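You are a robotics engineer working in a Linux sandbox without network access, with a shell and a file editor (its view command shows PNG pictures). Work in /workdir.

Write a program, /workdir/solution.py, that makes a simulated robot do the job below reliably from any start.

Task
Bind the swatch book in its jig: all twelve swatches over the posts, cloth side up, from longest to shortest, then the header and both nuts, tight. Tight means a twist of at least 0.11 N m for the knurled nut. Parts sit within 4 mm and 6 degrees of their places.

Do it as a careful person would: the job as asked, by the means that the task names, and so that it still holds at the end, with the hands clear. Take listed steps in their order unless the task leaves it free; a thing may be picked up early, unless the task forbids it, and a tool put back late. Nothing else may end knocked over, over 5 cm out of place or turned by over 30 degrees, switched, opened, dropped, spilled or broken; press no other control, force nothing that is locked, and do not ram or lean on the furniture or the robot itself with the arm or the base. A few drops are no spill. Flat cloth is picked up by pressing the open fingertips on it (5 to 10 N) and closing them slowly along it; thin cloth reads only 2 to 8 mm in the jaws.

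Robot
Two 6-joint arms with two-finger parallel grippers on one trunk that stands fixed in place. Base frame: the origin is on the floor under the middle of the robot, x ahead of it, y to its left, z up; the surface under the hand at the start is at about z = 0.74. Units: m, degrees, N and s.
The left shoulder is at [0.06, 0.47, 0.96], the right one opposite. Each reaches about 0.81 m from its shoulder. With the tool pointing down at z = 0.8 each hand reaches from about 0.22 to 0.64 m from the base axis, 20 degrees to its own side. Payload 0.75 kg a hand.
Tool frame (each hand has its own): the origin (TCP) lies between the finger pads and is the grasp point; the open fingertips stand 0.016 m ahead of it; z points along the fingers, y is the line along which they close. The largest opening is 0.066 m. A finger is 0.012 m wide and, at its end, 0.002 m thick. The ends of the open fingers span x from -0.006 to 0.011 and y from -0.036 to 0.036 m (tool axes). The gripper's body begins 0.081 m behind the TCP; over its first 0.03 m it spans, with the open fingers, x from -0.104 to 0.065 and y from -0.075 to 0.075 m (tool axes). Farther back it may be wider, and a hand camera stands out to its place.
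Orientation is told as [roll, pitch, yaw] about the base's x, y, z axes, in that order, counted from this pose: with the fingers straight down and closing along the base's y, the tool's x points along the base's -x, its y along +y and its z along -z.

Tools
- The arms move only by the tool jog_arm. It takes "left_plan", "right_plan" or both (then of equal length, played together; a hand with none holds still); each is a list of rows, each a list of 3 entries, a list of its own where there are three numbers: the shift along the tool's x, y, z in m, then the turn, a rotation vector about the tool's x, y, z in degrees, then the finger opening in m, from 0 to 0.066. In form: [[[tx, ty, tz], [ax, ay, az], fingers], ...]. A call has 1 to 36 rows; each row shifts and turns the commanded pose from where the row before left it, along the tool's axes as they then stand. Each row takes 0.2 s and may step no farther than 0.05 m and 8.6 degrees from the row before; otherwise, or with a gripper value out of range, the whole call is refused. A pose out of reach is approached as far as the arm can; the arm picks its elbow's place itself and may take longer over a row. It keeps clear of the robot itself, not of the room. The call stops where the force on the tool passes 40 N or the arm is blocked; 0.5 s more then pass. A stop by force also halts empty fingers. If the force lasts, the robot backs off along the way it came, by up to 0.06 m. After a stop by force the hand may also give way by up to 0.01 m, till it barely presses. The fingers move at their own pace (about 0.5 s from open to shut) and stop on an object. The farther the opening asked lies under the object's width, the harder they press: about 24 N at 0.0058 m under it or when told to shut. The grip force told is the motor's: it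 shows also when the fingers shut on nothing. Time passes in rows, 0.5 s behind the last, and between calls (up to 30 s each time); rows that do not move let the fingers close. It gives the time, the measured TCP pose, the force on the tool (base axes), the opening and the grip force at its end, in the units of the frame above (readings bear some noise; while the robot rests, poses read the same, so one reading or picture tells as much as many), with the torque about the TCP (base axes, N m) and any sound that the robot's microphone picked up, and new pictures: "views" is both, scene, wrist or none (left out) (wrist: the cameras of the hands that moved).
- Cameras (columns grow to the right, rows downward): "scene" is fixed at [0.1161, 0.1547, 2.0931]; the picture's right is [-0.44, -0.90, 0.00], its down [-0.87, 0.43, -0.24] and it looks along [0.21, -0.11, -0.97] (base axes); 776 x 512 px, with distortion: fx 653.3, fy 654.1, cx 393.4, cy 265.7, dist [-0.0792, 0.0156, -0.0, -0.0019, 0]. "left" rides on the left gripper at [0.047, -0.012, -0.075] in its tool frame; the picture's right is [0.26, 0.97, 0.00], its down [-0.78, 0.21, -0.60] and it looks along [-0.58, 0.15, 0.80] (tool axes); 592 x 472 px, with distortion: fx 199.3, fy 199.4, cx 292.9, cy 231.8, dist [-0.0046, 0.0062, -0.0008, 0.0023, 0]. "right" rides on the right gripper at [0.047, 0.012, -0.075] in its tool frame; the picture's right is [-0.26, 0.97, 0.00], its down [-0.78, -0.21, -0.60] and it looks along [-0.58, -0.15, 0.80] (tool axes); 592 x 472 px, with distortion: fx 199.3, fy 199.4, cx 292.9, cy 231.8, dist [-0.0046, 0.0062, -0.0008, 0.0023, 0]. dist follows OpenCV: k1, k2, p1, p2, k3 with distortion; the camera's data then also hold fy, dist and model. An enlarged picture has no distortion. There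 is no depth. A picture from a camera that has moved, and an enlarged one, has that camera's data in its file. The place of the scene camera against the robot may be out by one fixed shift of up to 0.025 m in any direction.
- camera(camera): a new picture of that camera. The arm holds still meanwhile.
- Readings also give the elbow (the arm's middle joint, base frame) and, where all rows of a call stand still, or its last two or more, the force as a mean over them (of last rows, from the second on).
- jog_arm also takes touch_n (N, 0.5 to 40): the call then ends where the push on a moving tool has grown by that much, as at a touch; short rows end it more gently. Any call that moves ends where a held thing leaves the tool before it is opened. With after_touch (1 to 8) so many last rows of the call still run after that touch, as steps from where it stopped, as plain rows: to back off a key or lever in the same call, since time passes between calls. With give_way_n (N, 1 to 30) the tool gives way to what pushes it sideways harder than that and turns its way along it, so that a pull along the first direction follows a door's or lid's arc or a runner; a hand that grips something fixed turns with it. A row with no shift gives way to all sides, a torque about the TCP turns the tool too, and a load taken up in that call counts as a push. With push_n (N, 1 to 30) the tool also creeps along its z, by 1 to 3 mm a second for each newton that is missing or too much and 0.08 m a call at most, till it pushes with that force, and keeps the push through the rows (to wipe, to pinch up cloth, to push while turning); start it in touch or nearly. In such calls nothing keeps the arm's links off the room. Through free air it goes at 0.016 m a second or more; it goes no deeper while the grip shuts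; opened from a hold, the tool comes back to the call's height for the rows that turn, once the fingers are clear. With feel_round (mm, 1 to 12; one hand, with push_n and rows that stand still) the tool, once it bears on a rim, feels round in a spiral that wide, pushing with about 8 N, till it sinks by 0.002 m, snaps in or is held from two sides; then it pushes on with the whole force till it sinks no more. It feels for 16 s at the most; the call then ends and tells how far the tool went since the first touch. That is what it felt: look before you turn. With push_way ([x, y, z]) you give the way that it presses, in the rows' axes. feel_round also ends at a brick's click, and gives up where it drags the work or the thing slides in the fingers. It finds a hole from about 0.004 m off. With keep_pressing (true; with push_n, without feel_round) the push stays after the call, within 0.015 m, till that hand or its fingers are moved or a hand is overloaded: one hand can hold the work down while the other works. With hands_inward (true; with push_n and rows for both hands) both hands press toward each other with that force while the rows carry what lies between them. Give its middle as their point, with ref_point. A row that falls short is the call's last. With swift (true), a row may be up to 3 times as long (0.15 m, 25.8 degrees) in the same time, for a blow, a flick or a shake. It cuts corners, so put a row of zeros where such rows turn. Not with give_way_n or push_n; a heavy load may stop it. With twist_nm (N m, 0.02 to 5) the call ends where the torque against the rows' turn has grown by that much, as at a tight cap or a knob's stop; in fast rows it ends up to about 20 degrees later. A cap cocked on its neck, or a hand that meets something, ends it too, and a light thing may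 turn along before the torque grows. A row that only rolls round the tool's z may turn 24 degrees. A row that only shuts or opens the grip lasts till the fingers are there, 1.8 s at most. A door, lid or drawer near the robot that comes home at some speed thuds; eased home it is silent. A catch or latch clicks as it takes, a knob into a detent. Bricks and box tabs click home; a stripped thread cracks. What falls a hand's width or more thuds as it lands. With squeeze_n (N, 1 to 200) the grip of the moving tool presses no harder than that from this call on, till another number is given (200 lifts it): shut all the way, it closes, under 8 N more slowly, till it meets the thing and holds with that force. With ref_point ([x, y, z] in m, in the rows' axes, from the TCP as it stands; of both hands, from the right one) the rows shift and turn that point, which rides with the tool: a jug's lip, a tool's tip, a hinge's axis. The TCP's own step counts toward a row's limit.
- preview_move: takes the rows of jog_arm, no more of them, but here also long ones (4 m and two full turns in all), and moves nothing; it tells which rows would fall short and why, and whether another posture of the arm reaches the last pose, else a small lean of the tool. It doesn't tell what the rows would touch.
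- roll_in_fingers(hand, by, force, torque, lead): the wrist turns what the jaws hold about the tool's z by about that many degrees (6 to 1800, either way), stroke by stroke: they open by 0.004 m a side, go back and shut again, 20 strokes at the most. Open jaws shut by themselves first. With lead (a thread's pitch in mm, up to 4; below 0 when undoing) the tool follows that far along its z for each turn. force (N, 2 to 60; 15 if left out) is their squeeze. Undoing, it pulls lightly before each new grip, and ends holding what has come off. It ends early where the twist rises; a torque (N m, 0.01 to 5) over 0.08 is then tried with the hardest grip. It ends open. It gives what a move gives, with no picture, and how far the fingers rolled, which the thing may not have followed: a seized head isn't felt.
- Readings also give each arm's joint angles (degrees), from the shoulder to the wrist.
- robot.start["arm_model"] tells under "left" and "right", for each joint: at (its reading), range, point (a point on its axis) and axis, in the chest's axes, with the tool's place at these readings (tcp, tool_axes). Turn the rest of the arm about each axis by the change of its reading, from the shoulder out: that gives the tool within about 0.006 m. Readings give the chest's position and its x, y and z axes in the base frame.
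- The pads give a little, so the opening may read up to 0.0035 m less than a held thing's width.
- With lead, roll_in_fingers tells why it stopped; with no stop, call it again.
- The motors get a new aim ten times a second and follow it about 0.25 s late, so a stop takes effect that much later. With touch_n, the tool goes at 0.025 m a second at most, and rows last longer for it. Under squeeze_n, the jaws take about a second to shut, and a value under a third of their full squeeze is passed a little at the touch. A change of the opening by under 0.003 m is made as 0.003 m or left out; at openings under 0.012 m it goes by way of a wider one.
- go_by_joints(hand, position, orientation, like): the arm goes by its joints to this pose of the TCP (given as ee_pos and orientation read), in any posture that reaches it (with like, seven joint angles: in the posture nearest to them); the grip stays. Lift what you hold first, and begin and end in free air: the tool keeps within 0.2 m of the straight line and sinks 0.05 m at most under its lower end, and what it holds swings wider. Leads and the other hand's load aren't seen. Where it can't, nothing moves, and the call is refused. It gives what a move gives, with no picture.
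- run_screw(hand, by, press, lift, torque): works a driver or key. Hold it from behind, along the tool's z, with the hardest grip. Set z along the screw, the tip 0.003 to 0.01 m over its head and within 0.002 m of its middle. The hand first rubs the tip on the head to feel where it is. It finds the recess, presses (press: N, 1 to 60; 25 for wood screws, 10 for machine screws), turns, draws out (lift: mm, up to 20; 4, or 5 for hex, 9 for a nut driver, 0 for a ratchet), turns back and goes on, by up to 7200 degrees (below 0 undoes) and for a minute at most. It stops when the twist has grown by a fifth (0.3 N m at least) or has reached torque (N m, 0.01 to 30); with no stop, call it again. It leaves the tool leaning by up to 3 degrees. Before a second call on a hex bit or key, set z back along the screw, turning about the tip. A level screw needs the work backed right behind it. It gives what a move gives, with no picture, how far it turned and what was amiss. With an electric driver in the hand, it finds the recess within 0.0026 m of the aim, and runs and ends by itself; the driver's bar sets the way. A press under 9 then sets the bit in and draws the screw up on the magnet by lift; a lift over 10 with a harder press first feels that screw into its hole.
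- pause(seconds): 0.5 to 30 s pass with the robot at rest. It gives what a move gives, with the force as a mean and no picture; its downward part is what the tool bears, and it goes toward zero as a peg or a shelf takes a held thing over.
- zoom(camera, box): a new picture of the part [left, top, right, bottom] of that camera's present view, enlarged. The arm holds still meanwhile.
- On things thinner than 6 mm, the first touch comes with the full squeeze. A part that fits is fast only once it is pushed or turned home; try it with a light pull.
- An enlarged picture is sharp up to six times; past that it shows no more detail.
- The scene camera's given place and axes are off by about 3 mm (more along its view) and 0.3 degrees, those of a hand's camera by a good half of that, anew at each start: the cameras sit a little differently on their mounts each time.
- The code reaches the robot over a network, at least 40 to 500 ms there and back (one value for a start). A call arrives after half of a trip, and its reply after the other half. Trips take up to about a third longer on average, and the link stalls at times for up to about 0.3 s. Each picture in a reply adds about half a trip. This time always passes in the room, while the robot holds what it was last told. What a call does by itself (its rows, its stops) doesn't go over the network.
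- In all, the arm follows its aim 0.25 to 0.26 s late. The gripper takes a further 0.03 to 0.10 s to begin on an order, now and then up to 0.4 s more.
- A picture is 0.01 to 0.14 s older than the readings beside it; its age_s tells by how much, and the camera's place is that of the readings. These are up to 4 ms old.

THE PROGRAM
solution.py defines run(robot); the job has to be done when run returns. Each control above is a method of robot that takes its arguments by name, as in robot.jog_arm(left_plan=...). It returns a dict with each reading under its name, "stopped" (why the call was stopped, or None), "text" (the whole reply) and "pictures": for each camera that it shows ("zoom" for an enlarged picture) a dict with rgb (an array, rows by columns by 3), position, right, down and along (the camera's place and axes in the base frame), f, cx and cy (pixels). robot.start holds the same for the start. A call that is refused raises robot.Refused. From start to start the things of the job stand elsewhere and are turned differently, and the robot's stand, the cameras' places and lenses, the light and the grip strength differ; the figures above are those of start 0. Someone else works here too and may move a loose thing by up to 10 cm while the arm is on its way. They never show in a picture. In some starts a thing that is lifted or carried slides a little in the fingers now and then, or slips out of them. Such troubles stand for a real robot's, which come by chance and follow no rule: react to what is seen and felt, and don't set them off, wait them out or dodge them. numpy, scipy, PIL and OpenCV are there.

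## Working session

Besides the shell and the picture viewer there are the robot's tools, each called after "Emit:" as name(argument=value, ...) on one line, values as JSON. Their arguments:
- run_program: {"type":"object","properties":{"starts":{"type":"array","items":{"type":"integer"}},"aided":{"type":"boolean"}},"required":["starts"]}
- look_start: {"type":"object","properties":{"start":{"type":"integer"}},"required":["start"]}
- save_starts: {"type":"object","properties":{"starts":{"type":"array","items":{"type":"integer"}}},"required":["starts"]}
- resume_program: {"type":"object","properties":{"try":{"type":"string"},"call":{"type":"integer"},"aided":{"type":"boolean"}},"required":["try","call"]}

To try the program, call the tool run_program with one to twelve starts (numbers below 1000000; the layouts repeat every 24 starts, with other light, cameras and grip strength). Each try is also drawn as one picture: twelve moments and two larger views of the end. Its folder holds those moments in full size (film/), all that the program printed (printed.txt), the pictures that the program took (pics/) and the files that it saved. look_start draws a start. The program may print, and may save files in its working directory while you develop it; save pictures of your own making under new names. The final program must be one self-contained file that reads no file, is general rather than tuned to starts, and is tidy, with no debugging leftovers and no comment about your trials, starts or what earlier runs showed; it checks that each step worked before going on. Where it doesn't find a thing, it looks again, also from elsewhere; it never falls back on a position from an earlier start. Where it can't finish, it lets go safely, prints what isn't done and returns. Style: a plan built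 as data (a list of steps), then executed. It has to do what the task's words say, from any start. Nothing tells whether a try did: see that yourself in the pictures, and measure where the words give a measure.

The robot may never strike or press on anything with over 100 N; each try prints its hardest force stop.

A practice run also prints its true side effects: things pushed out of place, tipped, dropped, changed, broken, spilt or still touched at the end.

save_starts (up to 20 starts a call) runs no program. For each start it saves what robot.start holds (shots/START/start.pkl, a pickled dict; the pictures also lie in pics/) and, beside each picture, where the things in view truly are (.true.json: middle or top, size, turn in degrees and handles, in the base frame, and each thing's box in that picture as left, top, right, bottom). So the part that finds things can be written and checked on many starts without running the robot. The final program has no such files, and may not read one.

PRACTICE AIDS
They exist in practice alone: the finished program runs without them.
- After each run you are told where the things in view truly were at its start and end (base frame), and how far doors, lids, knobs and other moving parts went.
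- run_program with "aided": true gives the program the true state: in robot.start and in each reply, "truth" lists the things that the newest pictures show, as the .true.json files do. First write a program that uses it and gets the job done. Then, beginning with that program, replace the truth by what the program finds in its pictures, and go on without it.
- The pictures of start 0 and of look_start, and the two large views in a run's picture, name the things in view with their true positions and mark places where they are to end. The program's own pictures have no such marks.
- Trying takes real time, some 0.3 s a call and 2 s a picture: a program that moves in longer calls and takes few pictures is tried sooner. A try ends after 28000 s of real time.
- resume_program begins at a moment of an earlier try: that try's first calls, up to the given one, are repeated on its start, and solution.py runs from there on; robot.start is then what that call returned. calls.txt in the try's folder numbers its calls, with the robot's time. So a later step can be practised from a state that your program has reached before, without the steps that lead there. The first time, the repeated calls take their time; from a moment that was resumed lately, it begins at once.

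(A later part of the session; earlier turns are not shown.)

```bash
cd /workdir; cat src/e_survey.py src/f_calibrate.py
```

```text
# ---------------------------------------------------------------- the table, seen from above

XS, YS = np.arange(0.12, 0.9, CELL), np.arange(-0.48, 0.64, CELL)
CARD_SLOPE, TRUNK_FRONT = 2.0, 0.165
LYING_FLAT, LYING_ANYHOW, SEEN_CLOSE = doubt_of(1e-4, 0.003), doubt_of(1e-4, 0.1), doubt_of(0.01, 0.15)


def overhead_view(robot):
    """One sharp picture of the work area, as the scene camera would take it looking straight down."""
    whole, plane = View(robot.camera(camera="scene")["pictures"]["scene"]), shift(z=RIBS)
    base, seen, _ = whole.patch(plane, XS, YS)
    total = np.float32(seen[..., None]) * 1e-3
    img = base * total
    for x in (0.32, 0.62):
        for y in (-0.27, 0.07, 0.41):
            corners = [(x + i * 0.19, y + j * 0.21, TABLE) for i in (-1, 1) for j in (-1, 1)]
            tile, shown, _ = enlarged(robot, "scene", whole, np.array(corners)).patch(plane, XS, YS)
            both = np.float32(shown & seen)[..., None]
            exposure = (cv2.blur(base * both, (61, 61)) + 0.1) / (cv2.blur(tile * both, (61, 61)) + 0.1)
            share = cv2.distanceTransform(np.uint8(shown), cv2.DIST_L1, 3)[..., None]
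            img, total = img + tile * exposure * share, total + share
    x, y, z = whole.T[:3, 3]
    return View(dict(rgb=img / (total + 1e-9), f=(z - RIBS) / CELL, cx=(y - YS[0]) / CELL, cy=(x - XS[0]) / CELL,
                     position=(x, y, z), right=(0, 1, 0), down=(1, 0, 0), along=-UP))


def like_table(ratio, slack=1.0):
    red, green, blue = np.moveaxis(np.log(ratio + 0.01), -1, 0)
    return (abs(red - green) < 0.09 * slack) & (abs(blue - green) < 0.13 * slack) & (green > -0.6) & (green < 0.35)


def table_colour(view):
    colours, seen, _ = view.patch(shift(z=TABLE), span(0.52, 0.25)[::4], span(0.07, 0.42)[::4])
    colours = colours[seen]
    colour = np.median(colours, axis=0)
    for slack in (2, 1):
        colour = np.median(colours[like_table(colours / colour, slack)], axis=0)
    return colour


def tint_of(colour, table):
    return np.zeros(3) if colour is None else np.log(colour / table + 0.2)


def find_card(view, table):
    """The outline of the leaning instruction card and the two ends of its foot; None if there is none."""
    values, _, points = view.patch(shift(z=TABLE), XS, YS)
    pale = cv2.morphologyEx(np.uint8((values / table)[..., 2] > 1.55), cv2.MORPH_CLOSE, np.ones((4, 4)))
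    labels, _ = ndimage.label(pale)
    areas = np.bincount(labels.ravel())[1:] * CELL ** 2
    if areas.max(initial=0) < 0.012:
        return None
    hull = cv2.convexHull(np.float32(points[labels == 1 + np.argmax(areas)][:, :2]))
    hull = cv2.approxPolyDP(hull, 0.004, True)[:, 0].astype(float)
    ends = max(zip(hull, np.roll(hull, 1, axis=0)), key=lambda e: abs(e[0][1] - e[1][1]) - 2 * (e[0][0] + e[1][0]))
    return np.c_[hull, np.full(len(hull), TABLE)], sorted(ends, key=lambda p: p[1])


def find_posts(view, table):
    """The pose of the posts' tips, from the back of the book in its jig."""
    values, seen, points = view.patch(shift(z=BACK_TOP), XS, YS)
    match, T = best_rectangle(navy(values / table) * seen, points, BACK_LENGTH, BACK_WIDTH, np.arange(-15, 16, 3) * DEG)
    if match < 0.6:
        return None
    like = likeness(view.colour(T, span(0, 0.05), span(0, 0.02)))
    fit = fit_pose(view, lambda pose: [(box_outline(BACK_LENGTH / 2, -BACK_LENGTH / 2, BACK_WIDTH / 2), like, 0.0003)],
                   T, [0.01, 0.01, 1e-4, 1e-4, 1e-4, 0.05], 0.003)
    return fit.T @ shift(POSTS_AHEAD, 0, POST_TOP - BACK_TOP)


def jig_bodies(grow=0.0):
    """Base plate, rim and posts, in the frame of the posts' tips."""
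    boxes = [np.array([(i * (x + grow) - POSTS_AHEAD, j * (y + grow), z - POST_TOP) for i in (-1, 1) for j in (-1, 1) for z in (TABLE, top)])
             for x, y, top in ((0.112, 0.054, 0.748), (0.107, 0.049, RIBS))]
    return boxes + [post_corners(y, grow) for y in (-HOLE_Y, HOLE_Y)]


def post_corners(y, grow=0.0):
    return np.vstack([arc((0, y, z), POST_RADIUS + grow, 8)[:, :3] for z in (grow, BACK_TOP - POST_TOP)])


def seen_at_height(T, eye, z):
    """A pose, moved along the line of sight to this height."""
    ray = T[:3, 3] - eye
    return shift(*ray * (z - T[2, 3]) / ray[2]) @ T


def lies_at(part, T, place):
    return np.linalg.norm(apply(T, part.middle()) - apply(place, part.middle())) < 0.006


class Table:
    """What lies where, and how high things stand."""

    def __init__(self, robot):
        self.robot = robot
        self.swatches = [Part("swatch", "swatch %d" % (i + 1), length, SWATCH_THICK) for i, length in enumerate(SWATCH_LENGTHS)]
        self.header = Part("header", "the header", HEADER_LENGTH, HEADER_THICK)
        self.nuts = [Part("nut", "the %s nut" % name, 2 * NUT_RADIUS, NUT_HEIGHT, post) for name, post in (("left", HOLE_Y), ("right", -HOLE_Y))]
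        self.parts = self.swatches + [self.header] + self.nuts
        self.posts = self.card = self.overhead = self.top = self.fixed = None
        self.bare = np.zeros((len(XS), len(YS)), bool)
        self.slots = []           # the middles of the places where swatches lay on ribs
        self.lift = None          # what has to be added to the told height of the scene camera

    def swatch_of(self, length, tint=None):
        """The swatch that a length and a colour fit best; the colours are learnt as the swatches are first seen."""
        def mismatch(part):
            by_colour = 1 if tint is None or part.tint is None else np.linalg.norm(tint - part.tint) / 0.12
            return by_colour + np.log1p(((part.length - length) / 0.004) ** 2)
        return min(self.swatches, key=mismatch)

    def from_above(self):
        """The view from above, with the colour of the table; the arms have to be out of the way."""
        view = overhead_view(self.robot)
        if self.lift is None:
            lengths = [length for _, length in find_swatches(view, RIBS + SWATCH_THICK, XS, YS, LYING_FLAT)]
            if len(lengths) < 4:
                raise Trouble("the swatches are not to be seen")
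            true = sum(self.swatch_of(length).length for length in lengths)
            self.lift = (true / sum(lengths) - 1) * (view.T[2, 3] - RIBS)
        view.T[2, 3] += self.lift
        return view, table_colour(view)

    def survey(self):
        """Finds the loose parts anew."""
        view, colour = self.overhead = self.from_above()
        self.card = find_card(view, colour)
        if self.card:
            view.cover(self.card[0])
        if self.posts is None:
            self.posts = find_posts(view, colour)
        if self.posts is None:
            raise Trouble("the jig is not to be seen")
        before = {part: part.T for part in self.parts if not part.placed}
        for part in before:
            part.T = None
        for doubt in (LYING_FLAT, LYING_ANYHOW):
            self.spot(view, colour, XS, YS, doubt)
        eye, moved = view.T[:3, 3], []
        for part in before:
            if part.T is not None and self.fixed is not None:
                places = [T for other, T in before.items() if T is not None and other.length == part.length]
                same = [T for T in places if lies_at(part, seen_at_height(part.T, eye, T[2, 3]), T)]
                if same:
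                    part.T = seen_at_height(part.T, eye, same[0][2, 3])
                else:
                    moved.append(part)
        for part in moved:
            support = np.percentile(self.heights(part)[cells(apply(part.T, part.footprint()))], 70)
            part.T = seen_at_height(part.T, eye, support + part.thick)
            note("  moved", part.name, show(part.T))
        self.map_heights()

    def spot(self, view, colour, xs, ys, doubt):
        """Enters those parts in a picture whose places are not known; small ones may lie on larger ones, too."""
        missing = any(part.T is None for part in self.swatches)
        for T, length in find_swatches(view, RIBS + SWATCH_THICK, xs, ys, doubt) if missing else []:
            tint = tint_of(cloth_colour(view, T), colour)
            part = self.swatch_of(length, tint)
            if part.T is None:
                part.T, part.tint = T, tint if part.tint is None else part.tint
        hidden = view.covered
        for on_others in (False, True):
            view.covered = hidden.copy()
            for part in self.parts:
                if part.T is not None and not (on_others and part.kind == "swatch"):
                    view.cover(part.corners(0.002), part.T)
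            for body in jig_bodies(0.002)[2 * on_others:]:
                view.cover(body, self.posts)
            if self.header.T is None:
                self.header.T = find_header(view, self.header, colour, TABLE + HEADER_THICK, xs, ys, doubt)
            lost = [nut for nut in self.nuts if nut.T is None]
            if lost:
                found = find_nuts(view, colour, TABLE + NUT_HEIGHT, xs, ys, doubt, len(lost))
                for nut, T in zip(lost, sorted(found, key=lambda T: -T[1, 3])):
                    nut.T = T
        view.covered = hidden

    def out_of_order(self):
        """The swatches whose cloth does not show at its place in the stack."""
        view, colour = self.from_above()
        wrong = []
        for part in self.swatches:
            strip = view.colour(self.seat(part), span(HEAD - part.length + 0.005, 0.002), span(0, 0.02))
            if self.swatch_of(part.length + 0.005, tint_of(strip, colour)) is not part:
                wrong.append(part)
        return wrong

    def map_heights(self):
        """Works out how high the fixed things stand; what has once been seen as bare table stays so."""
        view, colour = self.overhead
        view.covered[:] = 0
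        pictured = view.patch(shift(z=TABLE), XS, YS)[1]
        for part in self.parts:
            if part.T is not None and part.T[2, 3] - part.thick < TABLE + 0.005:
                view.cover(part.corners(0.003), part.T)
        for body in jig_bodies(0.003):
            view.cover(body, self.posts)
        values, seen, _ = view.patch(shift(z=TABLE), XS, YS)
        bare = like_table(cv2.GaussianBlur(values, (0, 0), 0.8) / colour) | (pictured & ~seen)
        labels, _ = ndimage.label(cv2.medianBlur(np.uint8(bare), 5) | self.bare)
        bare = self.bare = labels == 1 + np.argmax(np.bincount(labels.ravel())[1:])
        self.top = cv2.fillConvexPoly(np.zeros(bare.shape, np.uint8), cv2.convexHull(cv2.findNonZero(np.uint8(bare))), 1)
        self.top = cv2.erode(self.top, np.ones((7, 7)))
        self.fixed = np.float32(np.where(bare | (self.top == 0), TABLE, RIBS))
        self.fixed[XS < TRUNK_FRONT] = TABLE + 0.04
        for body in jig_bodies()[:2]:
            raise_to(self.fixed, apply(self.posts, body))
        if self.card:
            right, left = self.card[1]
            along = unit(left - right)
            x, y = np.meshgrid(XS - right[0], YS - right[1], indexing="ij")
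            sideways, behind = x * along[0] + y * along[1], x * along[1] - y * along[0]
            beside = (sideways < -0.01) | (sideways > np.linalg.norm(left - right) + 0.01)
            self.fixed = np.maximum(self.fixed, np.float32(np.where(beside | (behind < 0), TABLE, RIBS + CARD_SLOPE * behind)))

    def resting(self, part):
        """The part's pose, raised if it was measured lower than the ground under it allows."""
        ground = np.percentile(self.fixed[cells(apply(part.T, part.footprint()))], 40)
        return raised(part.T, ground + part.thick) if tilt(part.T) < 2.5 * DEG else part.T

    def seat(self, part):
        """The pose in which a part is to end."""
        before = self.parts[:self.parts.index(part)]
        z = BACK_TOP + sum(other.thick for other in before if other.kind != "nut") + part.thick
        return self.posts @ shift(0, part.post, z - POST_TOP)

    def cover_book(self, view):
        """Marks the posts and what is on them as hiding the things behind."""
        for body in jig_bodies(0.001)[2:]:
            view.cover(body, self.posts)
        for part in self.parts:
            if part.placed:
                view.cover(part.corners(0.001), part.T)

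    def over_posts(self, part):
        return np.linalg.norm(gap(self.seat(part), part.T)[:2]) < 0.025

    def caught(self, part):
        """Whether a flat part hangs on the posts."""
        off = gap(self.seat(part), part.T)
        return part.kind != "nut" and np.hypot(*off[:2]) < 0.005 and abs(off[5]) < 6 * DEG and part.T[2, 3] - part.thick < POST_TOP - 0.002

    def heights(self, part, in_its_turn=False, without=None):
        """The heights of all but this part: now, or when the parts before it will be in their seats."""
        heights = self.fixed.copy()
        for index, other in enumerate(self.parts):
            T = self.seat(other) if in_its_turn and index < self.parts.index(part) else other.T
            if T is not None and other not in (part, without):
                raise_to(heights, apply(T, other.corners()))
        return heights


def cells(points):
    return (np.clip(((points[..., 0] - XS[0]) / CELL).round().astype(int), 0, len(XS) - 1),
            np.clip(((points[..., 1] - YS[0]) / CELL).round().astype(int), 0, len(YS) - 1))


def raise_to(heights, corners):
    """Enters a convex body in a height map."""
    inside = cv2.fillConvexPoly(np.zeros(heights.shape, np.uint8), cv2.convexHull(np.int32(cells(corners)[::-1]).T.copy()), 1) > 0
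    heights[inside] = np.maximum(heights[inside], corners[:, 2].max())




# ---------------------------------------------------------------- where a hand truly is

TRAVEL = 0.875                # height of the fingertips on the way from place to place


def park_pose(arm):
    return shift(0.02, arm.side * 0.22, 0.92) @ pointing(0, -arm.side * 90 * DEG)


def within_reach(arm, T):
    """The pose, leaned forward as far as the shoulder's lower stop demands."""
    for lean in np.arange(0, 8, 0.5) * DEG:
        leaned = T @ frame(turn((0, -lean, 0)))
        if arm.slopes(leaned)[0] > arm.lowest_slope + 0.2 * DEG:
            return leaned
    raise Trouble("a pose is out of reach")


def travel(arm, T):
    """Up, across and down."""
    if not arm.in_step:
        arm.move(arm.pulled_in(raised(arm.pose, TRAVEL)), step=0.015)
        arm.swing_to(arm.q)
    arm.move(arm.pulled_in(raised(arm.pose, TRAVEL)), arm.pulled_in(raised(T, TRAVEL)), T)


def fit_fingers(arm, view):
    """The place of the camera on the hand, from the fingers in its picture, and how sure that is."""
    covered, view.covered = view.covered, np.zeros_like(view.covered)
    edges = finger_edges(arm.width)
    fit = fit_pose(view, lambda pose: [(edges, darkness, 0.0)], view.T @ inv(arm.mount), MOUNT_DOUBT, 0.003,
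                   view.T @ inv(arm.told_mount))
    view.covered = covered
    return gap(view.T @ inv(arm.told_mount), fit.T), fit.support[0]


def match_heads(view, swatches, slack):
    """Pairs the heads in a picture with known swatches, allowing for one common shift."""
    x, y = view.T[:2, 3] + 0.1 * view.T[:2, 2]
    heads = find_heads(view, RIBS + SWATCH_THICK, span(x, 0.25), span(y, 0.25))
    if not heads:
        return []
    offsets = np.array([[T[:2, 3] - part.T[:2, 3] for part in swatches] for T in heads])
    shifts = [d for d in offsets.reshape(-1, 2) if np.linalg.norm(d) < slack] + [np.zeros(2)]
    common = max(shifts, key=lambda d: np.exp(-((offsets - d) ** 2).sum(2) / 0.02 ** 2).sum() - np.linalg.norm(d) / 0.1)
    pairs = []
    for i, j in np.argwhere(np.linalg.norm(offsets - common, axis=2) < 0.025):
        T = heads[i] @ level(0, 0, 0, 0 if heads[i][:3, 0] @ swatches[j].T[:3, 0] > 0 else np.pi)
        fit = fit_part(view, swatches[j], T, [0.02, 0.02, 0.02, slack, slack, 0.1], 0.002)
        if convincing(fit):
            pairs.append((swatches[j], fit.T))
    return pairs


def calibrate(arm, table):
    """Learns the arm's errors from pictures of the swatches, taken with the hand in several postures."""
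    swatches = [part for part in table.swatches if part.T is not None and not part.placed]
    own = sorted(swatches, key=lambda part: -arm.side * part.T[1, 3])[:6]
    board, posts = np.mean([part.T[:2, 3] for part in own], axis=0), table.posts[:2, 3]
    holes = np.array([(0, -HOLE_Y, 0), (0, HOLE_Y, 0)])
    sightings, mounts = [], []

    def misses(scaled):
        rows = [scaled]
        for q, told, known, rays in sightings:
            local = apply(inv(arm.hand(q, scaled * CALIBRATION_DOUBT) @ told @ arm.mount), known)
            rows.append((local - rays * np.linalg.norm(local, axis=1)[:, None]).ravel() / 0.001)
        return np.concatenate(rows)

    for place, z, lean, yaw in [(board - (0.03, 0), 0.92, 0, 0), (board, 0.88, 0, -50), (board + (0.06, 0), 0.88, 30, 0),
                                (board - (0.1, 0), 0.88, -10, 25), (board - (0.08, 0.1 * arm.side), 0.88, 25, -80),
                                (posts - (0.16, 0), 0.88, 0, 60), (posts - (0.05, 0), 0.88, 30, 0),
                                (posts, 0.88, 20, -50), (posts - (0.06, 0), 0.88, 10, 10)]:
        arm.move(arm.pulled_in(shift(*place, z) @ pointing(lean * DEG, arm.side * yaw * DEG), 0.01))
        view = arm.look()
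        mounts.append(fit_fingers(arm, view))
        best = sorted(mounts, key=lambda m: -m[1])[:max(len(mounts) * 2 // 3, 1)]
        arm.mount = inv(nudge(inv(arm.told_mount), np.median([m[0] for m in best], axis=0)))
        pairs = match_heads(view, swatches, 0.025 if len(sightings) > 1 else 0.06)
        if len(pairs) >= 2:
            sightings.append((arm.q, inv(arm.hand(arm.q)) @ view.hand, np.vstack([apply(part.T, holes) for part, _ in pairs]),
                              unit(np.vstack([apply(inv(view.T) @ T, holes) for _, T in pairs]))))
            result = least_squares(misses, arm.errors / CALIBRATION_DOUBT, loss="soft_l1", f_scale=2)
            arm.errors = result.x * CALIBRATION_DOUBT
        note("cal", arm.name, len(pairs), "fingers %.2f" % mounts[-1][1], mm(mounts[-1][0][:3]),
             "before", mm(np.mean([gap(p.T, T)[:3] for p, T in pairs], axis=0)) if pairs else None, "rms %.2f" % np.std(result.fun[23:]) if sightings else "")
    note("errors", np.round(arm.errors[:6] / DEG, 2), mm(arm.errors[6:9]), np.round(arm.errors[9:12] / DEG, 2), mm(arm.errors[12:15]), np.round(arm.errors[15:] / DEG, 2))
    if len(sightings) < 4 or np.median(abs(result.fun[len(CALIBRATION_DOUBT):])) > 1.5:
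        raise Trouble("the %s hand could not be located" % arm.name)


def look_around(arm, table, part):
    """Looks for a part with a hand's camera, from one place after another."""
    for x, y in [(0.25, 0.35), (0.45, 0.35), (0.62, 0.3), (0.52, 0.12), (0.4, -0.02), (0.22, 0.08)]:
        if part.T is None:
            travel(arm, arm.pulled_in(shift(x, arm.side * y, 0.88) @ pointing(0), 0.01))
            view = arm.look()
            x, y = view.T[:2, 3] + 0.1 * view.T[:2, 2]
            table.spot(view, table_colour(view), span(x, 0.18), span(y, 0.18), SEEN_CLOSE)
            table.map_heights()
```

```bash
cd /workdir; cat src/g_route.py
```

```text
# ---------------------------------------------------------------- which hand takes a part, and how

RELAY_COST = 2.5
CLEARANCES = [(0.008, 0.0), (0.005, 1.0), (0.003, 3.0), (0.0015, 6.0), (0.0, 10.0)]      # around the hand, and what each costs
NUT_OPENING = 0.029
NUT_GAPS = [(0.0062, 0.0062), (0.0062, 0.024), (0.0062, 0.043), (0.004, 0.004), (0.004, 0.02), (0.004, 0.045)]
FINGER_LENGTH, FLARE_LENGTH, TIP_THICK = 0.09, 0.06, 0.0025
FLARE_WIDE, FLARE_IN, FLARE_OUT = 0.36, 0.11, 0.42                          # how a finger grows from its tip
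HAND_BODY = [((-0.022, -0.075, -0.117), (0.017, 0.075, -0.090)),            # rail
             ((-0.037, -0.040, -0.117), (0.028, 0.040, -0.100)),
             ((-0.110, -0.022, -0.153), (-0.037, 0.022, -0.105)),           # unused camera
             ((-0.032, -0.032, -0.210), (0.032, 0.032, -0.125))]            # wrist


@dataclass
class Leg:
    """One carry: the arm, its hand's pose in the part's frame, and where the part is set down if not on the posts."""
    part: Part
    arm: Arm
    hold: np.ndarray          # while the part is carried
    cost: float
    grasp: np.ndarray = None  # as the fingers close: a nut may be taken from any side, and off their middle
    opening: float = OPEN
    sink: float = 0.0         # how much deeper than that the fingers take a nut, in case it slides
    stop: np.ndarray = None


def body_boxes(arm):
    y = arm.told_mount[1, 3]
    return np.array(HAND_BODY + [((0.03, y - 0.014, -0.115), (0.062, y + 0.014, -0.086))])


def box_points(low, high):
    grid = np.stack(np.meshgrid(*[np.linspace(a, b, int((b - a) / 0.014) + 2) for a, b in zip(low, high)]), -1).reshape(-1, 3)
    return grid[(grid[:, 0] == low[0]) | (grid[:, 0] == high[0]) | (grid[:, 2] == high[2])]


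def finger_points(opening):
    depth = np.r_[0:0.02:0.003, 0.02:FINGER_LENGTH:0.01]
    flare = np.minimum(depth, FLARE_LENGTH)
    section = [(-1, 0, FLARE_IN), (1, 0, FLARE_IN)] + [(x, TIP_THICK, FLARE_OUT) for x in (-0.7, 0, 0.7)]
    return np.vstack([np.c_[x * (TIP_HALF + FLARE_WIDE * flare), side * (opening / 2 + y + slope * flare), -depth]
                      for side in (-1, 1) for x, y, slope in section])


def distance_from_hand(arm, points, jaws):
    """For points in the hand's frame; negative inside it. The fingers count at all openings between those in jaws."""
    outside = [np.maximum(low - points, points - high) for low, high in body_boxes(arm)]
    if jaws:
        x, y, z = np.moveaxis(points, -1, 0)
        flare = np.clip(-z, 0, FLARE_LENGTH)
        sideways = np.maximum(min(jaws) / 2 + FLARE_IN * flare - abs(y), abs(y) - max(jaws) / 2 - TIP_THICK - FLARE_OUT * flare)
        outside.append(np.stack([abs(x) - TIP_HALF - FLARE_WIDE * flare, sideways, np.maximum(z, -FINGER_LENGTH - z)], -1))
    return np.min([np.linalg.norm(np.maximum(d, 0), axis=-1) + np.minimum(d.max(-1), 0) for d in outside], axis=0)


def widened(heights, radius):
    return cv2.dilate(heights, cv2.getStructuringElement(cv2.MORPH_ELLIPSE, (2 * round(radius / CELL) + 1,) * 2))


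class Room:
    """The heights around a part, and how closely a hand has to pass them."""

    def __init__(self, arms, table, part, in_its_turn=False, without=None):
        self.heights = table.heights(part, in_its_turn, without)
        self.rest = None if part.T is None else table.resting(part)
        self.wider = [widened(self.heights, clearance) for clearance, _ in CLEARANCES]
        self.posts = apply(table.posts, [(0, y, -down) for y in (-HOLE_Y, HOLE_Y) for down in np.arange(POST_RADIUS, 0.07, 0.004)])
        self.bodies = {arm: np.vstack([box_points(*box) for box in body_boxes(arm)]) for arm in arms}

    def crowding(self, arm, poses, jaws=()):
        """What the nearness of things costs at each pose, with the fingers at the openings in jaws or left out."""
        poses = poses.reshape(-1, 4, 4)
        spare = distance_from_hand(arm, (self.posts - poses[:, None, :3, 3]) @ poses[:, :3, :3], jaws).min(1, initial=1) - POST_RADIUS
        costs = np.where(spare > -0.002, 6 * np.maximum(1 - spare / 0.008, 0) ** 2, np.inf)
        T, body = poses[costs < np.inf], self.bodies[arm]
        points = np.vstack([body] + [finger_points(opening) for opening in jaws]) @ T[:, :3, :3].transpose(0, 2, 1) + T[:, None, :3, 3]
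        at, cost = cells(points), np.full(len(T), np.inf)
        for (clearance, price), heights in zip(CLEARANCES[::-1], self.wider[::-1]):
            least = np.where(np.arange(points.shape[1]) < len(body), 0.001 + 0.6 * clearance, -0.002)
            cost[np.all(points[..., 2] > heights[at] + least, axis=1)] = price
        costs[costs < np.inf] += cost
        return costs


def strain(arm, T, rise=0.012):
    """What it costs to work with the hand at one or many poses and that much higher; infinite beyond its reach."""
    span, (slope, bend) = arm.outstretch(T), arm.slopes(T)
    stretch = np.maximum(np.linalg.norm(span, axis=-1), np.linalg.norm(span + rise * UP, axis=-1))
    spare, ahead = slope - arm.lowest_slope, ahead_of_trunk(T) - arm.errors[6]
    excesses = (stretch - 0.55) / 0.04, (4 * DEG - spare) / (2 * DEG), 2 - bend / (12 * DEG), 2 - ahead / 0.01
    cost = sum(np.maximum(excess, 0) ** 2 for excess in excesses)
    return np.where((stretch > STRETCH - 0.002) | (spare < 0.7 * DEG) | (bend < 12 * DEG) | (ahead < -0.01), np.inf, cost)


def about_upright(angles):
    return np.array([level(0, 0, 0, angle) for angle in angles])


def crosswise(hold):
    return abs(hold[1, 1]) < 0.5


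def width_in(part, hold):
    return part.length if part.kind == "nut" or crosswise(hold) else WIDTH


def jaws_for(part, hold):
    """How wide the fingers are as they come down beside a part, and as they hold it."""
    return NUT_OPENING if part.kind == "nut" else min(width_in(part, hold) + 0.014, OPEN), width_in(part, hold)


def holds_of(part):
    """Ways to hold a part, with their costs: flat ones by their sides, the fingertips level with their underside."""
    if part.kind == "nut":
        return [(shift(z=higher - 0.008 + 0.003 * lean) @ pointing(lean) @ shift(z=0.0015), (lean / (25 * DEG) - 1) ** 2 + 800 * higher)
                for higher in (0, 0.002) for lean in np.arange(6, 58, 3) * DEG]
    balance = part.middle()[0]
    places = [(x, 0) for x in balance + np.array([0, 0.02, -0.02, -0.013]) if HEAD - part.length + 0.007 < x < -0.008]
    places += [(balance, yaw) for yaw in (-90 * DEG, 90 * DEG) if part.kind == "header"]
    return [(shift(x, 0, TIP_HALF * abs(np.sin(lean)) - part.thick) @ pointing(lean, yaw), (lean / (32 * DEG)) ** 2 + 20 * abs(x - balance) + abs(yaw))
            for x, yaw in places for lean in np.arange(-30, 51, 5) * DEG]


def grasps_for(arm, part, hold):
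    """Sets of grasps that become this hold as the fingers shut: their poses, the opening, and what each costs."""
    if part.kind == "nut":
        swings = np.arange(-90, 91, 3) * DEG
        around = about_upright(swings + arm.azimuth(part.T) - heading(part.T)) @ hold
        for near, far in NUT_GAPS:
            for aside in {(far - near) / 2, (near - far) / 2}:
                yield around @ shift(y=aside), part.length + near + far, (swings / (60 * DEG)) ** 2 + 70 * abs(aside) + 700 * (0.0062 - near)
    else:
        swings = np.array([0, -6, 6, -12, 12] if part.kind == "header" else [0]) * DEG
        yield shift(*hold[:3, 3]) @ about_upright(swings) @ shift(*-hold[:3, 3]) @ hold, jaws_for(part, hold)[0], abs(swings) / (4 * DEG)


def first_legs(arms, room, part):
    """For each hand and hold, the best way to take the part from where it lies."""
    legs, blocked = [], widened(room.heights, NUT_RADIUS - 0.002) > room.rest[2, 3] - part.thick + 0.003
    for arm in arms:
        for hold, cost in holds_of(part):
            best = Leg(part, arm, hold, np.inf)
            for grasps, opening, extra in grasps_for(arm, part, hold):
                poses = room.rest @ grasps
                costs = cost + extra + strain(arm, poses)
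                if part.kind == "nut" and opening > NUT_OPENING + 0.002:
                    costs[blocked[cells(poses[:, :3, 3])]] = np.inf
                hopeful = costs < best.cost
                if hopeful.any():
                    costs[hopeful] += room.crowding(arm, poses[hopeful], (opening, width_in(part, hold)))
                k = np.argmin(costs)
                if costs[k] < best.cost and arm.posture(poses[k]) is not None:
                    best = Leg(part, arm, hold, costs[k], grasps[k], opening)
            legs.append(sunk(best, room) if part.kind == "nut" and best.cost < np.inf else best)
    return legs


def sunk(leg, room):
    """The leg with the deepest grasp that does not cost much more."""
    sinks = np.array([0.0035, 0.002, 0])
    poses = np.array([shift(z=-sink) for sink in sinks]) @ room.rest @ leg.grasp
    costs = strain(leg.arm, poses) + room.crowding(leg.arm, poses, (leg.opening, leg.part.length))
    k = np.argmax(costs < costs[-1] + 1.5)
    return replace(leg, sink=sinks[k]) if leg.arm.posture(poses[k]) is not None else leg


def stroke_of(arm, seat, hold):
    """How far to either side of the line from its shoulder a hand can swing round a nut on its post."""
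    swings = np.arange(0, 61, 2) * DEG
    poses = shift(*seat[:3, 3] + 0.008 * UP) @ about_upright(arm.azimuth(seat) + swings) @ hold
    possible = (strain(arm, poses, 0.02) < np.inf) & (arm.slopes(poses)[1] > 28 * DEG)
    return swings[np.cumprod(possible) > 0].max(initial=0)


def final_legs(arms, table, room, part):
    """For each hand and hold, what it costs to bring the part down over the posts."""
    seat, legs = table.seat(part), []
    for arm in arms:
        for hold, cost in holds_of(part):
            lean = tilt(hold @ pointing(0, heading(hold)).T)
            if part.kind == "nut":
                stroke = stroke_of(arm, seat, hold)
                cost += 4 * (1 - stroke / (60 * DEG)) if stroke > 25 * DEG and lean < 40 * DEG else np.inf
            else:
                low = shift(z=0.004) @ seat @ hold
                cost += strain(arm, low, POST_TOP + part.thick + 0.008 - seat[2, 3]) + 2 * room.crowding(arm, low)[0]
                cost = cost if cost < np.inf and lean < 42 * DEG and not crosswise(hold) and arm.posture(low) is not None else np.inf
            legs.append(Leg(part, arm, hold, cost))
    return legs


def cheapest(legs):
    return min(legs, key=lambda leg: leg.cost)


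def free_stops(table, room, part, margin):
    """Places where a part can be set down: on bare table, or on the ribs that another swatch has left."""
    outline = part.footprint()
    core = outline * 4 if part.kind == "nut" else part.middle() + 0.55 * (outline - part.middle())
    crowded = widened(room.heights, margin)
    middles = np.mgrid[0.2:0.72:0.008, -0.42:0.56:0.02, 0:1:1j].reshape(3, -1).T
    for yaw in np.arange(-180, 180, 30 if part.kind == "nut" else 15) * DEG:
        T = level(0, 0, TABLE + part.thick, yaw) @ shift(*-part.middle())
        free = middles[np.all(crowded[cells(middles[:, None] + apply(T, outline))] < TABLE + 0.001, axis=1)]
        for middle in free[np.all(table.top[cells(free[:, None] + apply(T, core))], axis=1)]:
            yield shift(*middle) @ T
    for middle in table.slots if part.kind == "swatch" else []:
        for yaw in np.array([0, -15, 15, 180, 165, 195]) * DEG:
            T = middle @ level(0, 0, 0, yaw) @ shift(*-part.middle())
            if np.all(crowded[cells(apply(T, outline))] < RIBS + 0.0015):
                yield T


def best_relay(part, stops, firsts, seconds, rooms, limit=np.inf):
    """The first leg to the stop that suits one of the firsts and one of the seconds best, if that costs under limit."""
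    stops = np.array(stops).reshape(-1, 4, 4)
    firsts, seconds = (sorted((leg for leg in legs if leg.cost < np.inf), key=lambda leg: leg.cost)[:45] for legs in (firsts, seconds))
    if not (firsts and seconds and len(stops)):
        return None
    facing = {arm: stops @ about_upright(arm.azimuth(stops) - heading(stops)) if part.kind == "nut" else stops
              for arm in {leg.arm for leg in seconds}}
    walk = 2 * np.linalg.norm(stops[:, :2, 3] - part.T[:2, 3], axis=1)
    put = np.array([leg.cost + walk + strain(leg.arm, stops @ leg.hold) for leg in firsts])
    take = np.array([leg.cost + strain(leg.arm, facing[leg.arm] @ leg.hold) for leg in seconds])

    def first_that_fits(legs, costs, room, place, limit):
        best = None
        for i in np.argsort(costs)[:8]:
            if costs[i] < limit:
                T = place(legs[i].arm) @ legs[i].hold
                cost = costs[i] + room.crowding(legs[i].arm, T, jaws_for(part, legs[i].hold))[0]
                if cost < limit and legs[i].arm.posture(T) is not None:
                    best, limit = legs[i], cost
        return best, limit
    relay, bounds = None, put.min(0) + take.min(0)
    for k in np.argsort(bounds)[:400]:
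        if bounds[k] >= limit - 0.1:
            break
        first, cost = first_that_fits(firsts, put[:, k], rooms[0], lambda arm: stops[k], limit - take[:, k].min())
        second, more = first_that_fits(seconds, take[:, k], rooms[1], lambda arm: facing[arm][k], limit - cost) if first else (None, 0)
        if second:
            relay, limit = replace(first, cost=cost + more, stop=stops[k]), cost + more
            relay.then = second  # debug
    return relay


def route(arms, table, part, without=None):
    """The first leg of the best way to the posts, straight there or by a stop; None if there is no way."""
    room = Room(arms, table, part, without=without)
    firsts, finals = first_legs(arms, room, part), final_legs(arms, table, room, part)
    direct = cheapest(replace(first, cost=first.cost + final.cost) for first, final in zip(firsts, finals))
    if RELAY_COST + cheapest(firsts).cost + cheapest(finals).cost < direct.cost:
        stops = list(free_stops(table, room, part, 0.02 if part.kind == "nut" else 0.006))
        direct = best_relay(part, stops, firsts, finals, (room, room), direct.cost - RELAY_COST) or direct
    return direct if direct.cost < np.inf else None


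def way_aside(arms, table, part, away_from=None):
    """A leg that takes a part to an open place beside the line of the jig; None if there is none."""
    rooms = Room(arms, table, part), Room(arms, table, part, in_its_turn=True)
    stops = [T for T in free_stops(table, rooms[0], part, 0.02) if abs(T[1, 3] - table.posts[1, 3]) > 0.17 and T[0, 3] > 0.35
             and (away_from is None or np.linalg.norm(T[:2, 3] - away_from.T[:2, 3]) > 0.15)]
    firsts = first_legs(arms, rooms[0], part)
    return (best_relay(part, stops, firsts, final_legs(arms, table, rooms[1], part), rooms)
            or best_relay(part, stops, firsts, [Leg(part, arm, hold, cost) for arm in arms for hold, cost in holds_of(part)], rooms))


def gets_shut_in(arms, table, part):
    """Whether the growing stack would make a part much harder to take than it is now."""
    if np.linalg.norm(part.T[:2, 3] - table.posts[:2, 3]) > 0.2:
        return False
    now, later = (cheapest(first_legs(arms, Room(arms, table, part, turn), part)).cost for turn in (False, True))
    return later > now + 1.5


def next_leg(arms, table, part):
    """The next carry that gets a part nearer to the posts; it may be one that clears another part out of its way."""
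    leg = route(arms, table, part)
    others = [other for other in table.parts if other is not part and other.T is not None and not other.placed]
    others.sort(key=lambda other: np.linalg.norm(other.T[:2, 3] - part.T[:2, 3]) - 0.2 * (other.kind != "swatch"))
    for other in others[:6]:
        if leg is None and route(arms, table, part, without=other):
            leg = way_aside(arms, table, other, away_from=part)
    leg = leg or way_aside(arms, table, part, away_from=part)
    if leg is None:
        raise Trouble("no hand can bring %s to the posts" % part.name)
    return leg
```

```bash
cd /workdir; cat src/h_carry.py
```

```text
# ---------------------------------------------------------------- taking a part and setting it down

HOVER = 0.028                 # above a grasp, from where the part is looked at
SQUEEZE = 0.008               # how far under a part's width the fingers are told to go


def head_corners(part, grow):
    return np.maximum(part.corners(grow), (-0.05, -1, -1))


def pitched(angle):
    """A turn of a flat part's frame that lowers its tail."""
    return frame(turn((0, -angle, 0)))


def refit(arm, table, part):
    """Measures a lying part with the hand's camera; tells whether it is about where it was."""
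    view = arm.look(head_corners(part, 0.012), part.T)
    if part.kind == "nut":
        table.cover_book(view)
    yaw_doubt = 1e-4 if part.kind == "nut" else 4 * DEG
    found = best_pose(view, part, [(seen_at_height(part.T, view.T[:3, 3], part.T[2, 3] + rise), [0.006, 0.006, 0.003, lean, lean, yaw_doubt])
                                   for rise, lean in [(0, DEG)] + [(rise, 5 * DEG) for rise in (0, 0.007, -0.007, 0.015, -0.015)]], 0.012)
    note("  refit", part.name, found is not None and dshow(gap(part.T, found)))
    if found is not None:
        part.T = found if tilt(found) > 2.5 * DEG and part.kind != "nut" else levelled(found)
    return found is not None


def sight_part(arm, table, part, hover):
    """Measures a lying part from this pose of the hand or, where it is hidden, from higher up and to either side."""
    for aside in (0, 0.025, -0.025):
        travel(arm, arm.pulled_in(raised(shift(*aside * hover[:3, 1]) @ hover, TRAVEL) if aside else hover))
        if refit(arm, table, part):
            return aside == 0
    raise Trouble("%s is not where it was" % part.name)


def holds_on(arm):
    return arm.held is not None and abs(arm.width - width_in(arm.held, arm.load)) < 0.004


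def inspect(arm, view=None):
    """Measures anew how the held part sits in the fingers, where it may have slid down or swung."""
    part = arm.held
    if not holds_on(arm):
        raise Trouble("%s is not in the fingers" % part.name)
    view = view or arm.look(head_corners(part, 0.012), arm.pose @ arm.load)
    closing = abs(arm.load[1, :3])
    doubt = np.r_[0.004 - 0.002 * closing, (3 + 3 * closing[:2]) * DEG, 1e-4 if part.kind == "nut" else 2 * DEG]
    changes = [(0, 0), (0.006, 0)] + [(slide, pitch * DEG) for pitch in (8, -8, 16, -16, 26, -26) for slide in (0, 0.006)]
    found = best_pose(view, part, [(shift(z=-slide) @ view.hand @ pitched(pitch) @ arm.load, doubt) for slide, pitch in changes], 0.01)
    if found is None:
        raise Trouble("%s is not to be seen in the fingers" % part.name)
    note("  inspect", dshow(gap(view.hand @ arm.load, found)), "at", show(found), "depth", mm(-inv(inv(view.hand) @ found)[2, 3]))
    arm.load = inv(view.hand) @ found
    return found


def on_ribs(part):
    return part.kind == "swatch" and abs(part.T[2, 3] - part.thick - RIBS) < 0.003 and tilt(part.T) < 2.5 * DEG


def grasp(table, leg):
    """Comes down beside a part, looking at it on the way, and shuts the fingers on it."""
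    arm, part = leg.arm, leg.part
    nut, sink = part.kind == "nut", leg.sink
    if not nut and part.T[2, 3] - part.thick < RIBS + 0.003:
        sink = 0.005 if on_ribs(part) and abs(leg.hold[0, 3] - part.middle()[0]) < 0.008 else 0.0025

    def goal(rise):
        return shift(z=rise) @ part.T @ leg.grasp
    arm.opening = leg.opening
    if not sight_part(arm, table, part, goal(HOVER + 0.015 * nut)):
        travel(arm, arm.pulled_in(goal(HOVER)))
    arm.move(within_reach(arm, goal(0.014 if nut else 0.009)), step=0.008)
    if not refit(arm, table, part) and not sight_part(arm, table, part, goal(0.02)):
        travel(arm, arm.pulled_in(goal(0.014)))
    arm.move(within_reach(arm, goal(-sink)), step=0.008, free=False)
    note("  down", mm(sink), mm(arm.miss(goal(-sink))))
    arm.grip(width_in(part, leg.hold) - SQUEEZE)
    note("  grip", mm(arm.width), arm.reply[arm.name + "_finger_force"], mm(arm.miss(goal(-sink))))
    arm.held, arm.taken_at = part, arm.pose
    arm.load = inv(nudge(leg.hold, gap(goal(0), arm.pose) * (1, 0, 1, 0, 1, 0)))


def take(table, leg):
    """Lifts a part; one that slides toward the fingertips as it comes up is put back and taken anew."""
    arm, part = leg.arm, leg.part
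    for last_try in (False, False, True):
        grasp(table, leg)
        arm.move(arm.pulled_in(shift(z=0.03) @ arm.pose), step=0.01)
        inspect(arm)
        if last_try or inv(arm.load)[2, 3] < leg.hold[2, 3] + 0.0025:
            break
        set_down(arm, table, part.T)
    if on_ribs(part):
        table.slots.append(levelled(part.T) @ shift(*part.middle()))


def let_go(arm, rise=HOVER):
    """Opens the fingers and draws them up from what they held."""
    opening = min(arm.width + 0.014, OPEN)
    arm.held = None
    arm.grip(opening)
    arm.move(arm.pulled_in(shift(z=rise) @ arm.pose), step=0.01)


def lay_down(arm, hand):
    """Lowers the hand to a pose at which its load bears on what is under it, and lets go."""
    above = within_reach(arm, arm.pulled_in(shift(z=0.006) @ hand))
    arm.move(above, step=0.008, free=False)
    arm.settle(above, across=0.003, height=0.003, tries=2)
    arm.move(within_reach(arm, arm.pulled_in(shift(z=-0.001) @ hand)), step=0.008, free=False)
    let_go(arm)


def set_down(arm, table, stop):
    """Lays the held part at this pose."""
    part = arm.held
    travel(arm, arm.pulled_in(shift(z=0.02) @ stop @ inv(arm.load)))
    inspect(arm)
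    part.T = stop
    lay_down(arm, stop @ inv(arm.load))
    sight_part(arm, table, part, arm.pose)


def empty_hand(arm, table):
    """Puts back what the hand still holds, and draws the open fingers up."""
    if holds_on(arm):
        with suppress(Trouble):
            set_down(arm, table, arm.held.T)
    if holds_on(arm):
        with suppress(Trouble):
            travel(arm, arm.pulled_in(shift(z=0.025) @ arm.taken_at))
            lay_down(arm, arm.taken_at)
    let_go(arm)


# ---------------------------------------------------------------- over the posts

def both_posts(grow):
    return np.vstack([post_corners(y, grow) for y in (-HOLE_Y, HOLE_Y)])


def sight_posts(arm, table, posts):
    """Brings the held part up behind the posts and measures both in one picture."""
    part = arm.held
    rise = max(table.seat(part)[2, 3] + 0.009 - POST_TOP, -0.010)

    def behind(back, aside):
        eye = apply(inv(arm.load), arm.mount[:3, 3])
        return posts @ shift(-HEAD - back - max((rise + 0.018) * (HEAD - eye[0]) / eye[2], 0.015), aside, rise) @ inv(arm.load)
    travel(arm, arm.pulled_in(behind(0.012, 0)))
    for back, aside, reach in [(0, 0, 0.004), (0.006, 0, 0.004), (0.012, 0.008, 0.007), (0.012, -0.008, 0.007)]:
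        arm.move(arm.pulled_in(behind(back, aside)), step=0.008)
        tips, head = np.maximum(both_posts(2 * reach), (-1, -1, -0.025)), head_corners(part, 0.003)
        view = arm.look(np.vstack([apply(posts, tips), apply(arm.pose @ arm.load, head)]))
        view.cover(part.corners(0.0005), inspect(arm, view))
        found = fit_posts(view, posts, reach)
        note("  posts", None if found is None else mm(found[:3, 3] - table.posts[:3, 3]))
        if found is not None:
            return found
    raise Trouble("the posts are not to be seen")


def holding(arm, T):
    """The hand's pose for a pose of the held part; at the end of its reach, the part's tail may hang a little."""
    for pitch in np.arange(7) * DEG:
        hand = T @ pitched(pitch) @ inv(arm.load)
        if np.linalg.norm(arm.outstretch(hand)) < STRETCH + 0.004:
            return hand
    raise Trouble("%s sits too far askew in the fingers" % arm.held.name)


def lower(arm, posts, depth):
    """Takes the held part's underside this far below the tips, stirring where it catches; tells if it got there."""
    part, holes = arm.held, arm.load[:3, 3]
    goal = holding(arm, shift(z=part.thick - depth) @ posts)
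    for stir in (0, 0.0013, 0.002, 0.0028):
        arm.creep(goal, holes, free=False, stir=stir)
        note("   lowered", mm(arm.miss(goal, holes)))
        seen = inspect(arm)
        reached = posts[2, 3] - apply(seen, [(0, y, -part.thick) for y in (-HOLE_Y, HOLE_Y)])[:, 2].max()
        note("  DEPTH", part.name, arm.name, mm(stir), mm(depth), mm(reached), mm(seen[:2, 3] - posts[:2, 3]))
        if reached > depth - 0.004:
            return True
    return False


def bring_down(arm, table, posts):
    """Lowers the held part by stages: over the tips, past the end of the thread, and to just above the stack."""
    part, past_thread = arm.held, THREAD_LENGTH + 0.007
    above_stack = max(-inv(arm.load)[2, 3] - part.thick + 0.003, 0.005)
    last = max(POST_TOP - table.seat(part)[2, 3] + part.thick - above_stack, past_thread)
    stages = np.r_[0.008, np.linspace(past_thread, last, int(np.ceil((last - past_thread) / 0.014)) + 1)]
    now = posts[2, 3] - (arm.pose @ arm.load)[2, 3] + part.thick
    return all(lower(arm, posts, depth) for depth in stages if depth > now or depth == stages[-1])


def look_at_stack(arm, table, part, posts):
    """Looks for a flat part on the posts: at home on the stack, or caught above it. Tells whether it is there."""
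    seat = shift(z=table.seat(part)[2, 3] - POST_TOP) @ posts
    highest = min(posts[2, 3] + part.thick, arm.pose[2, 3] - 0.01) - seat[2, 3]
    view = arm.look(np.vstack([head_corners(part, 0.012) + rise * UP for rise in (0, highest)]), seat)
    starts = [seat] + [shift(z=rise) @ seat @ pitched(pitch * DEG) for rise in np.arange(0.006, highest + 0.007, 0.007) for pitch in (3, 12)]
    for start in starts:
        fit = locate(view, part, start, [0.003, 0.003, 0.003, 2 * DEG, (1 if start is seat else 5) * DEG, 2 * DEG], 0.005)
        off = gap(seat, fit.T)
        note("  stack", part.name, dshow(off), fit.seen.round(2), fit.support.round(2))
        if merit(fit) > LEAST_MERIT[part.kind] and np.hypot(*off[:2]) < 0.005 and off[2] > -0.7 * part.thick:
            part.T, part.placed = fit.T, bool(off[2] < 0.003 and tilt(fit.T) < 3 * DEG)
            return True
    return False


def leave_on_stack(arm, table, posts):
    part = arm.held
    let_go(arm, 0.02)
    if not look_at_stack(arm, table, part, posts):
        raise Trouble("%s is not to be seen on the stack" % part.name)


def thread(arm, table):
    """Brings the held flat part down over the posts and leaves it on the stack."""
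    part, posts = arm.held, table.posts

    def above(clearance):
        return holding(arm, shift(z=part.thick + clearance) @ posts)
    for _ in range(4):
        posts = sight_posts(arm, table, posts)
        arm.move(arm.pulled_in(raised(arm.pose, above(0.014)[2, 3])), arm.pulled_in(above(0.014)), above(0.008), step=0.008)
        inspect(arm)
        arm.settle(above(0.004), arm.load[:3, 3], across=0.0013, height=0.003, tries=2)
        if np.hypot(*arm.miss(above(0.004), arm.load[:3, 3])[:2]) < 0.003 and bring_down(arm, table, posts):
            return leave_on_stack(arm, table, posts)
        arm.move(arm.pulled_in(above(0.014)), step=0.006, free=False)
    raise Trouble("%s did not go over the posts" % part.name)


def ease_home(table, leg):
    """Takes hold again of a flat part that has caught on the posts, and brings it down."""
    grasp(table, replace(leg, grasp=leg.hold))
    posts = level(*leg.part.T[:2, 3], POST_TOP, heading(table.posts))
    bring_down(leg.arm, table, posts)
    leave_on_stack(leg.arm, table, posts)
```

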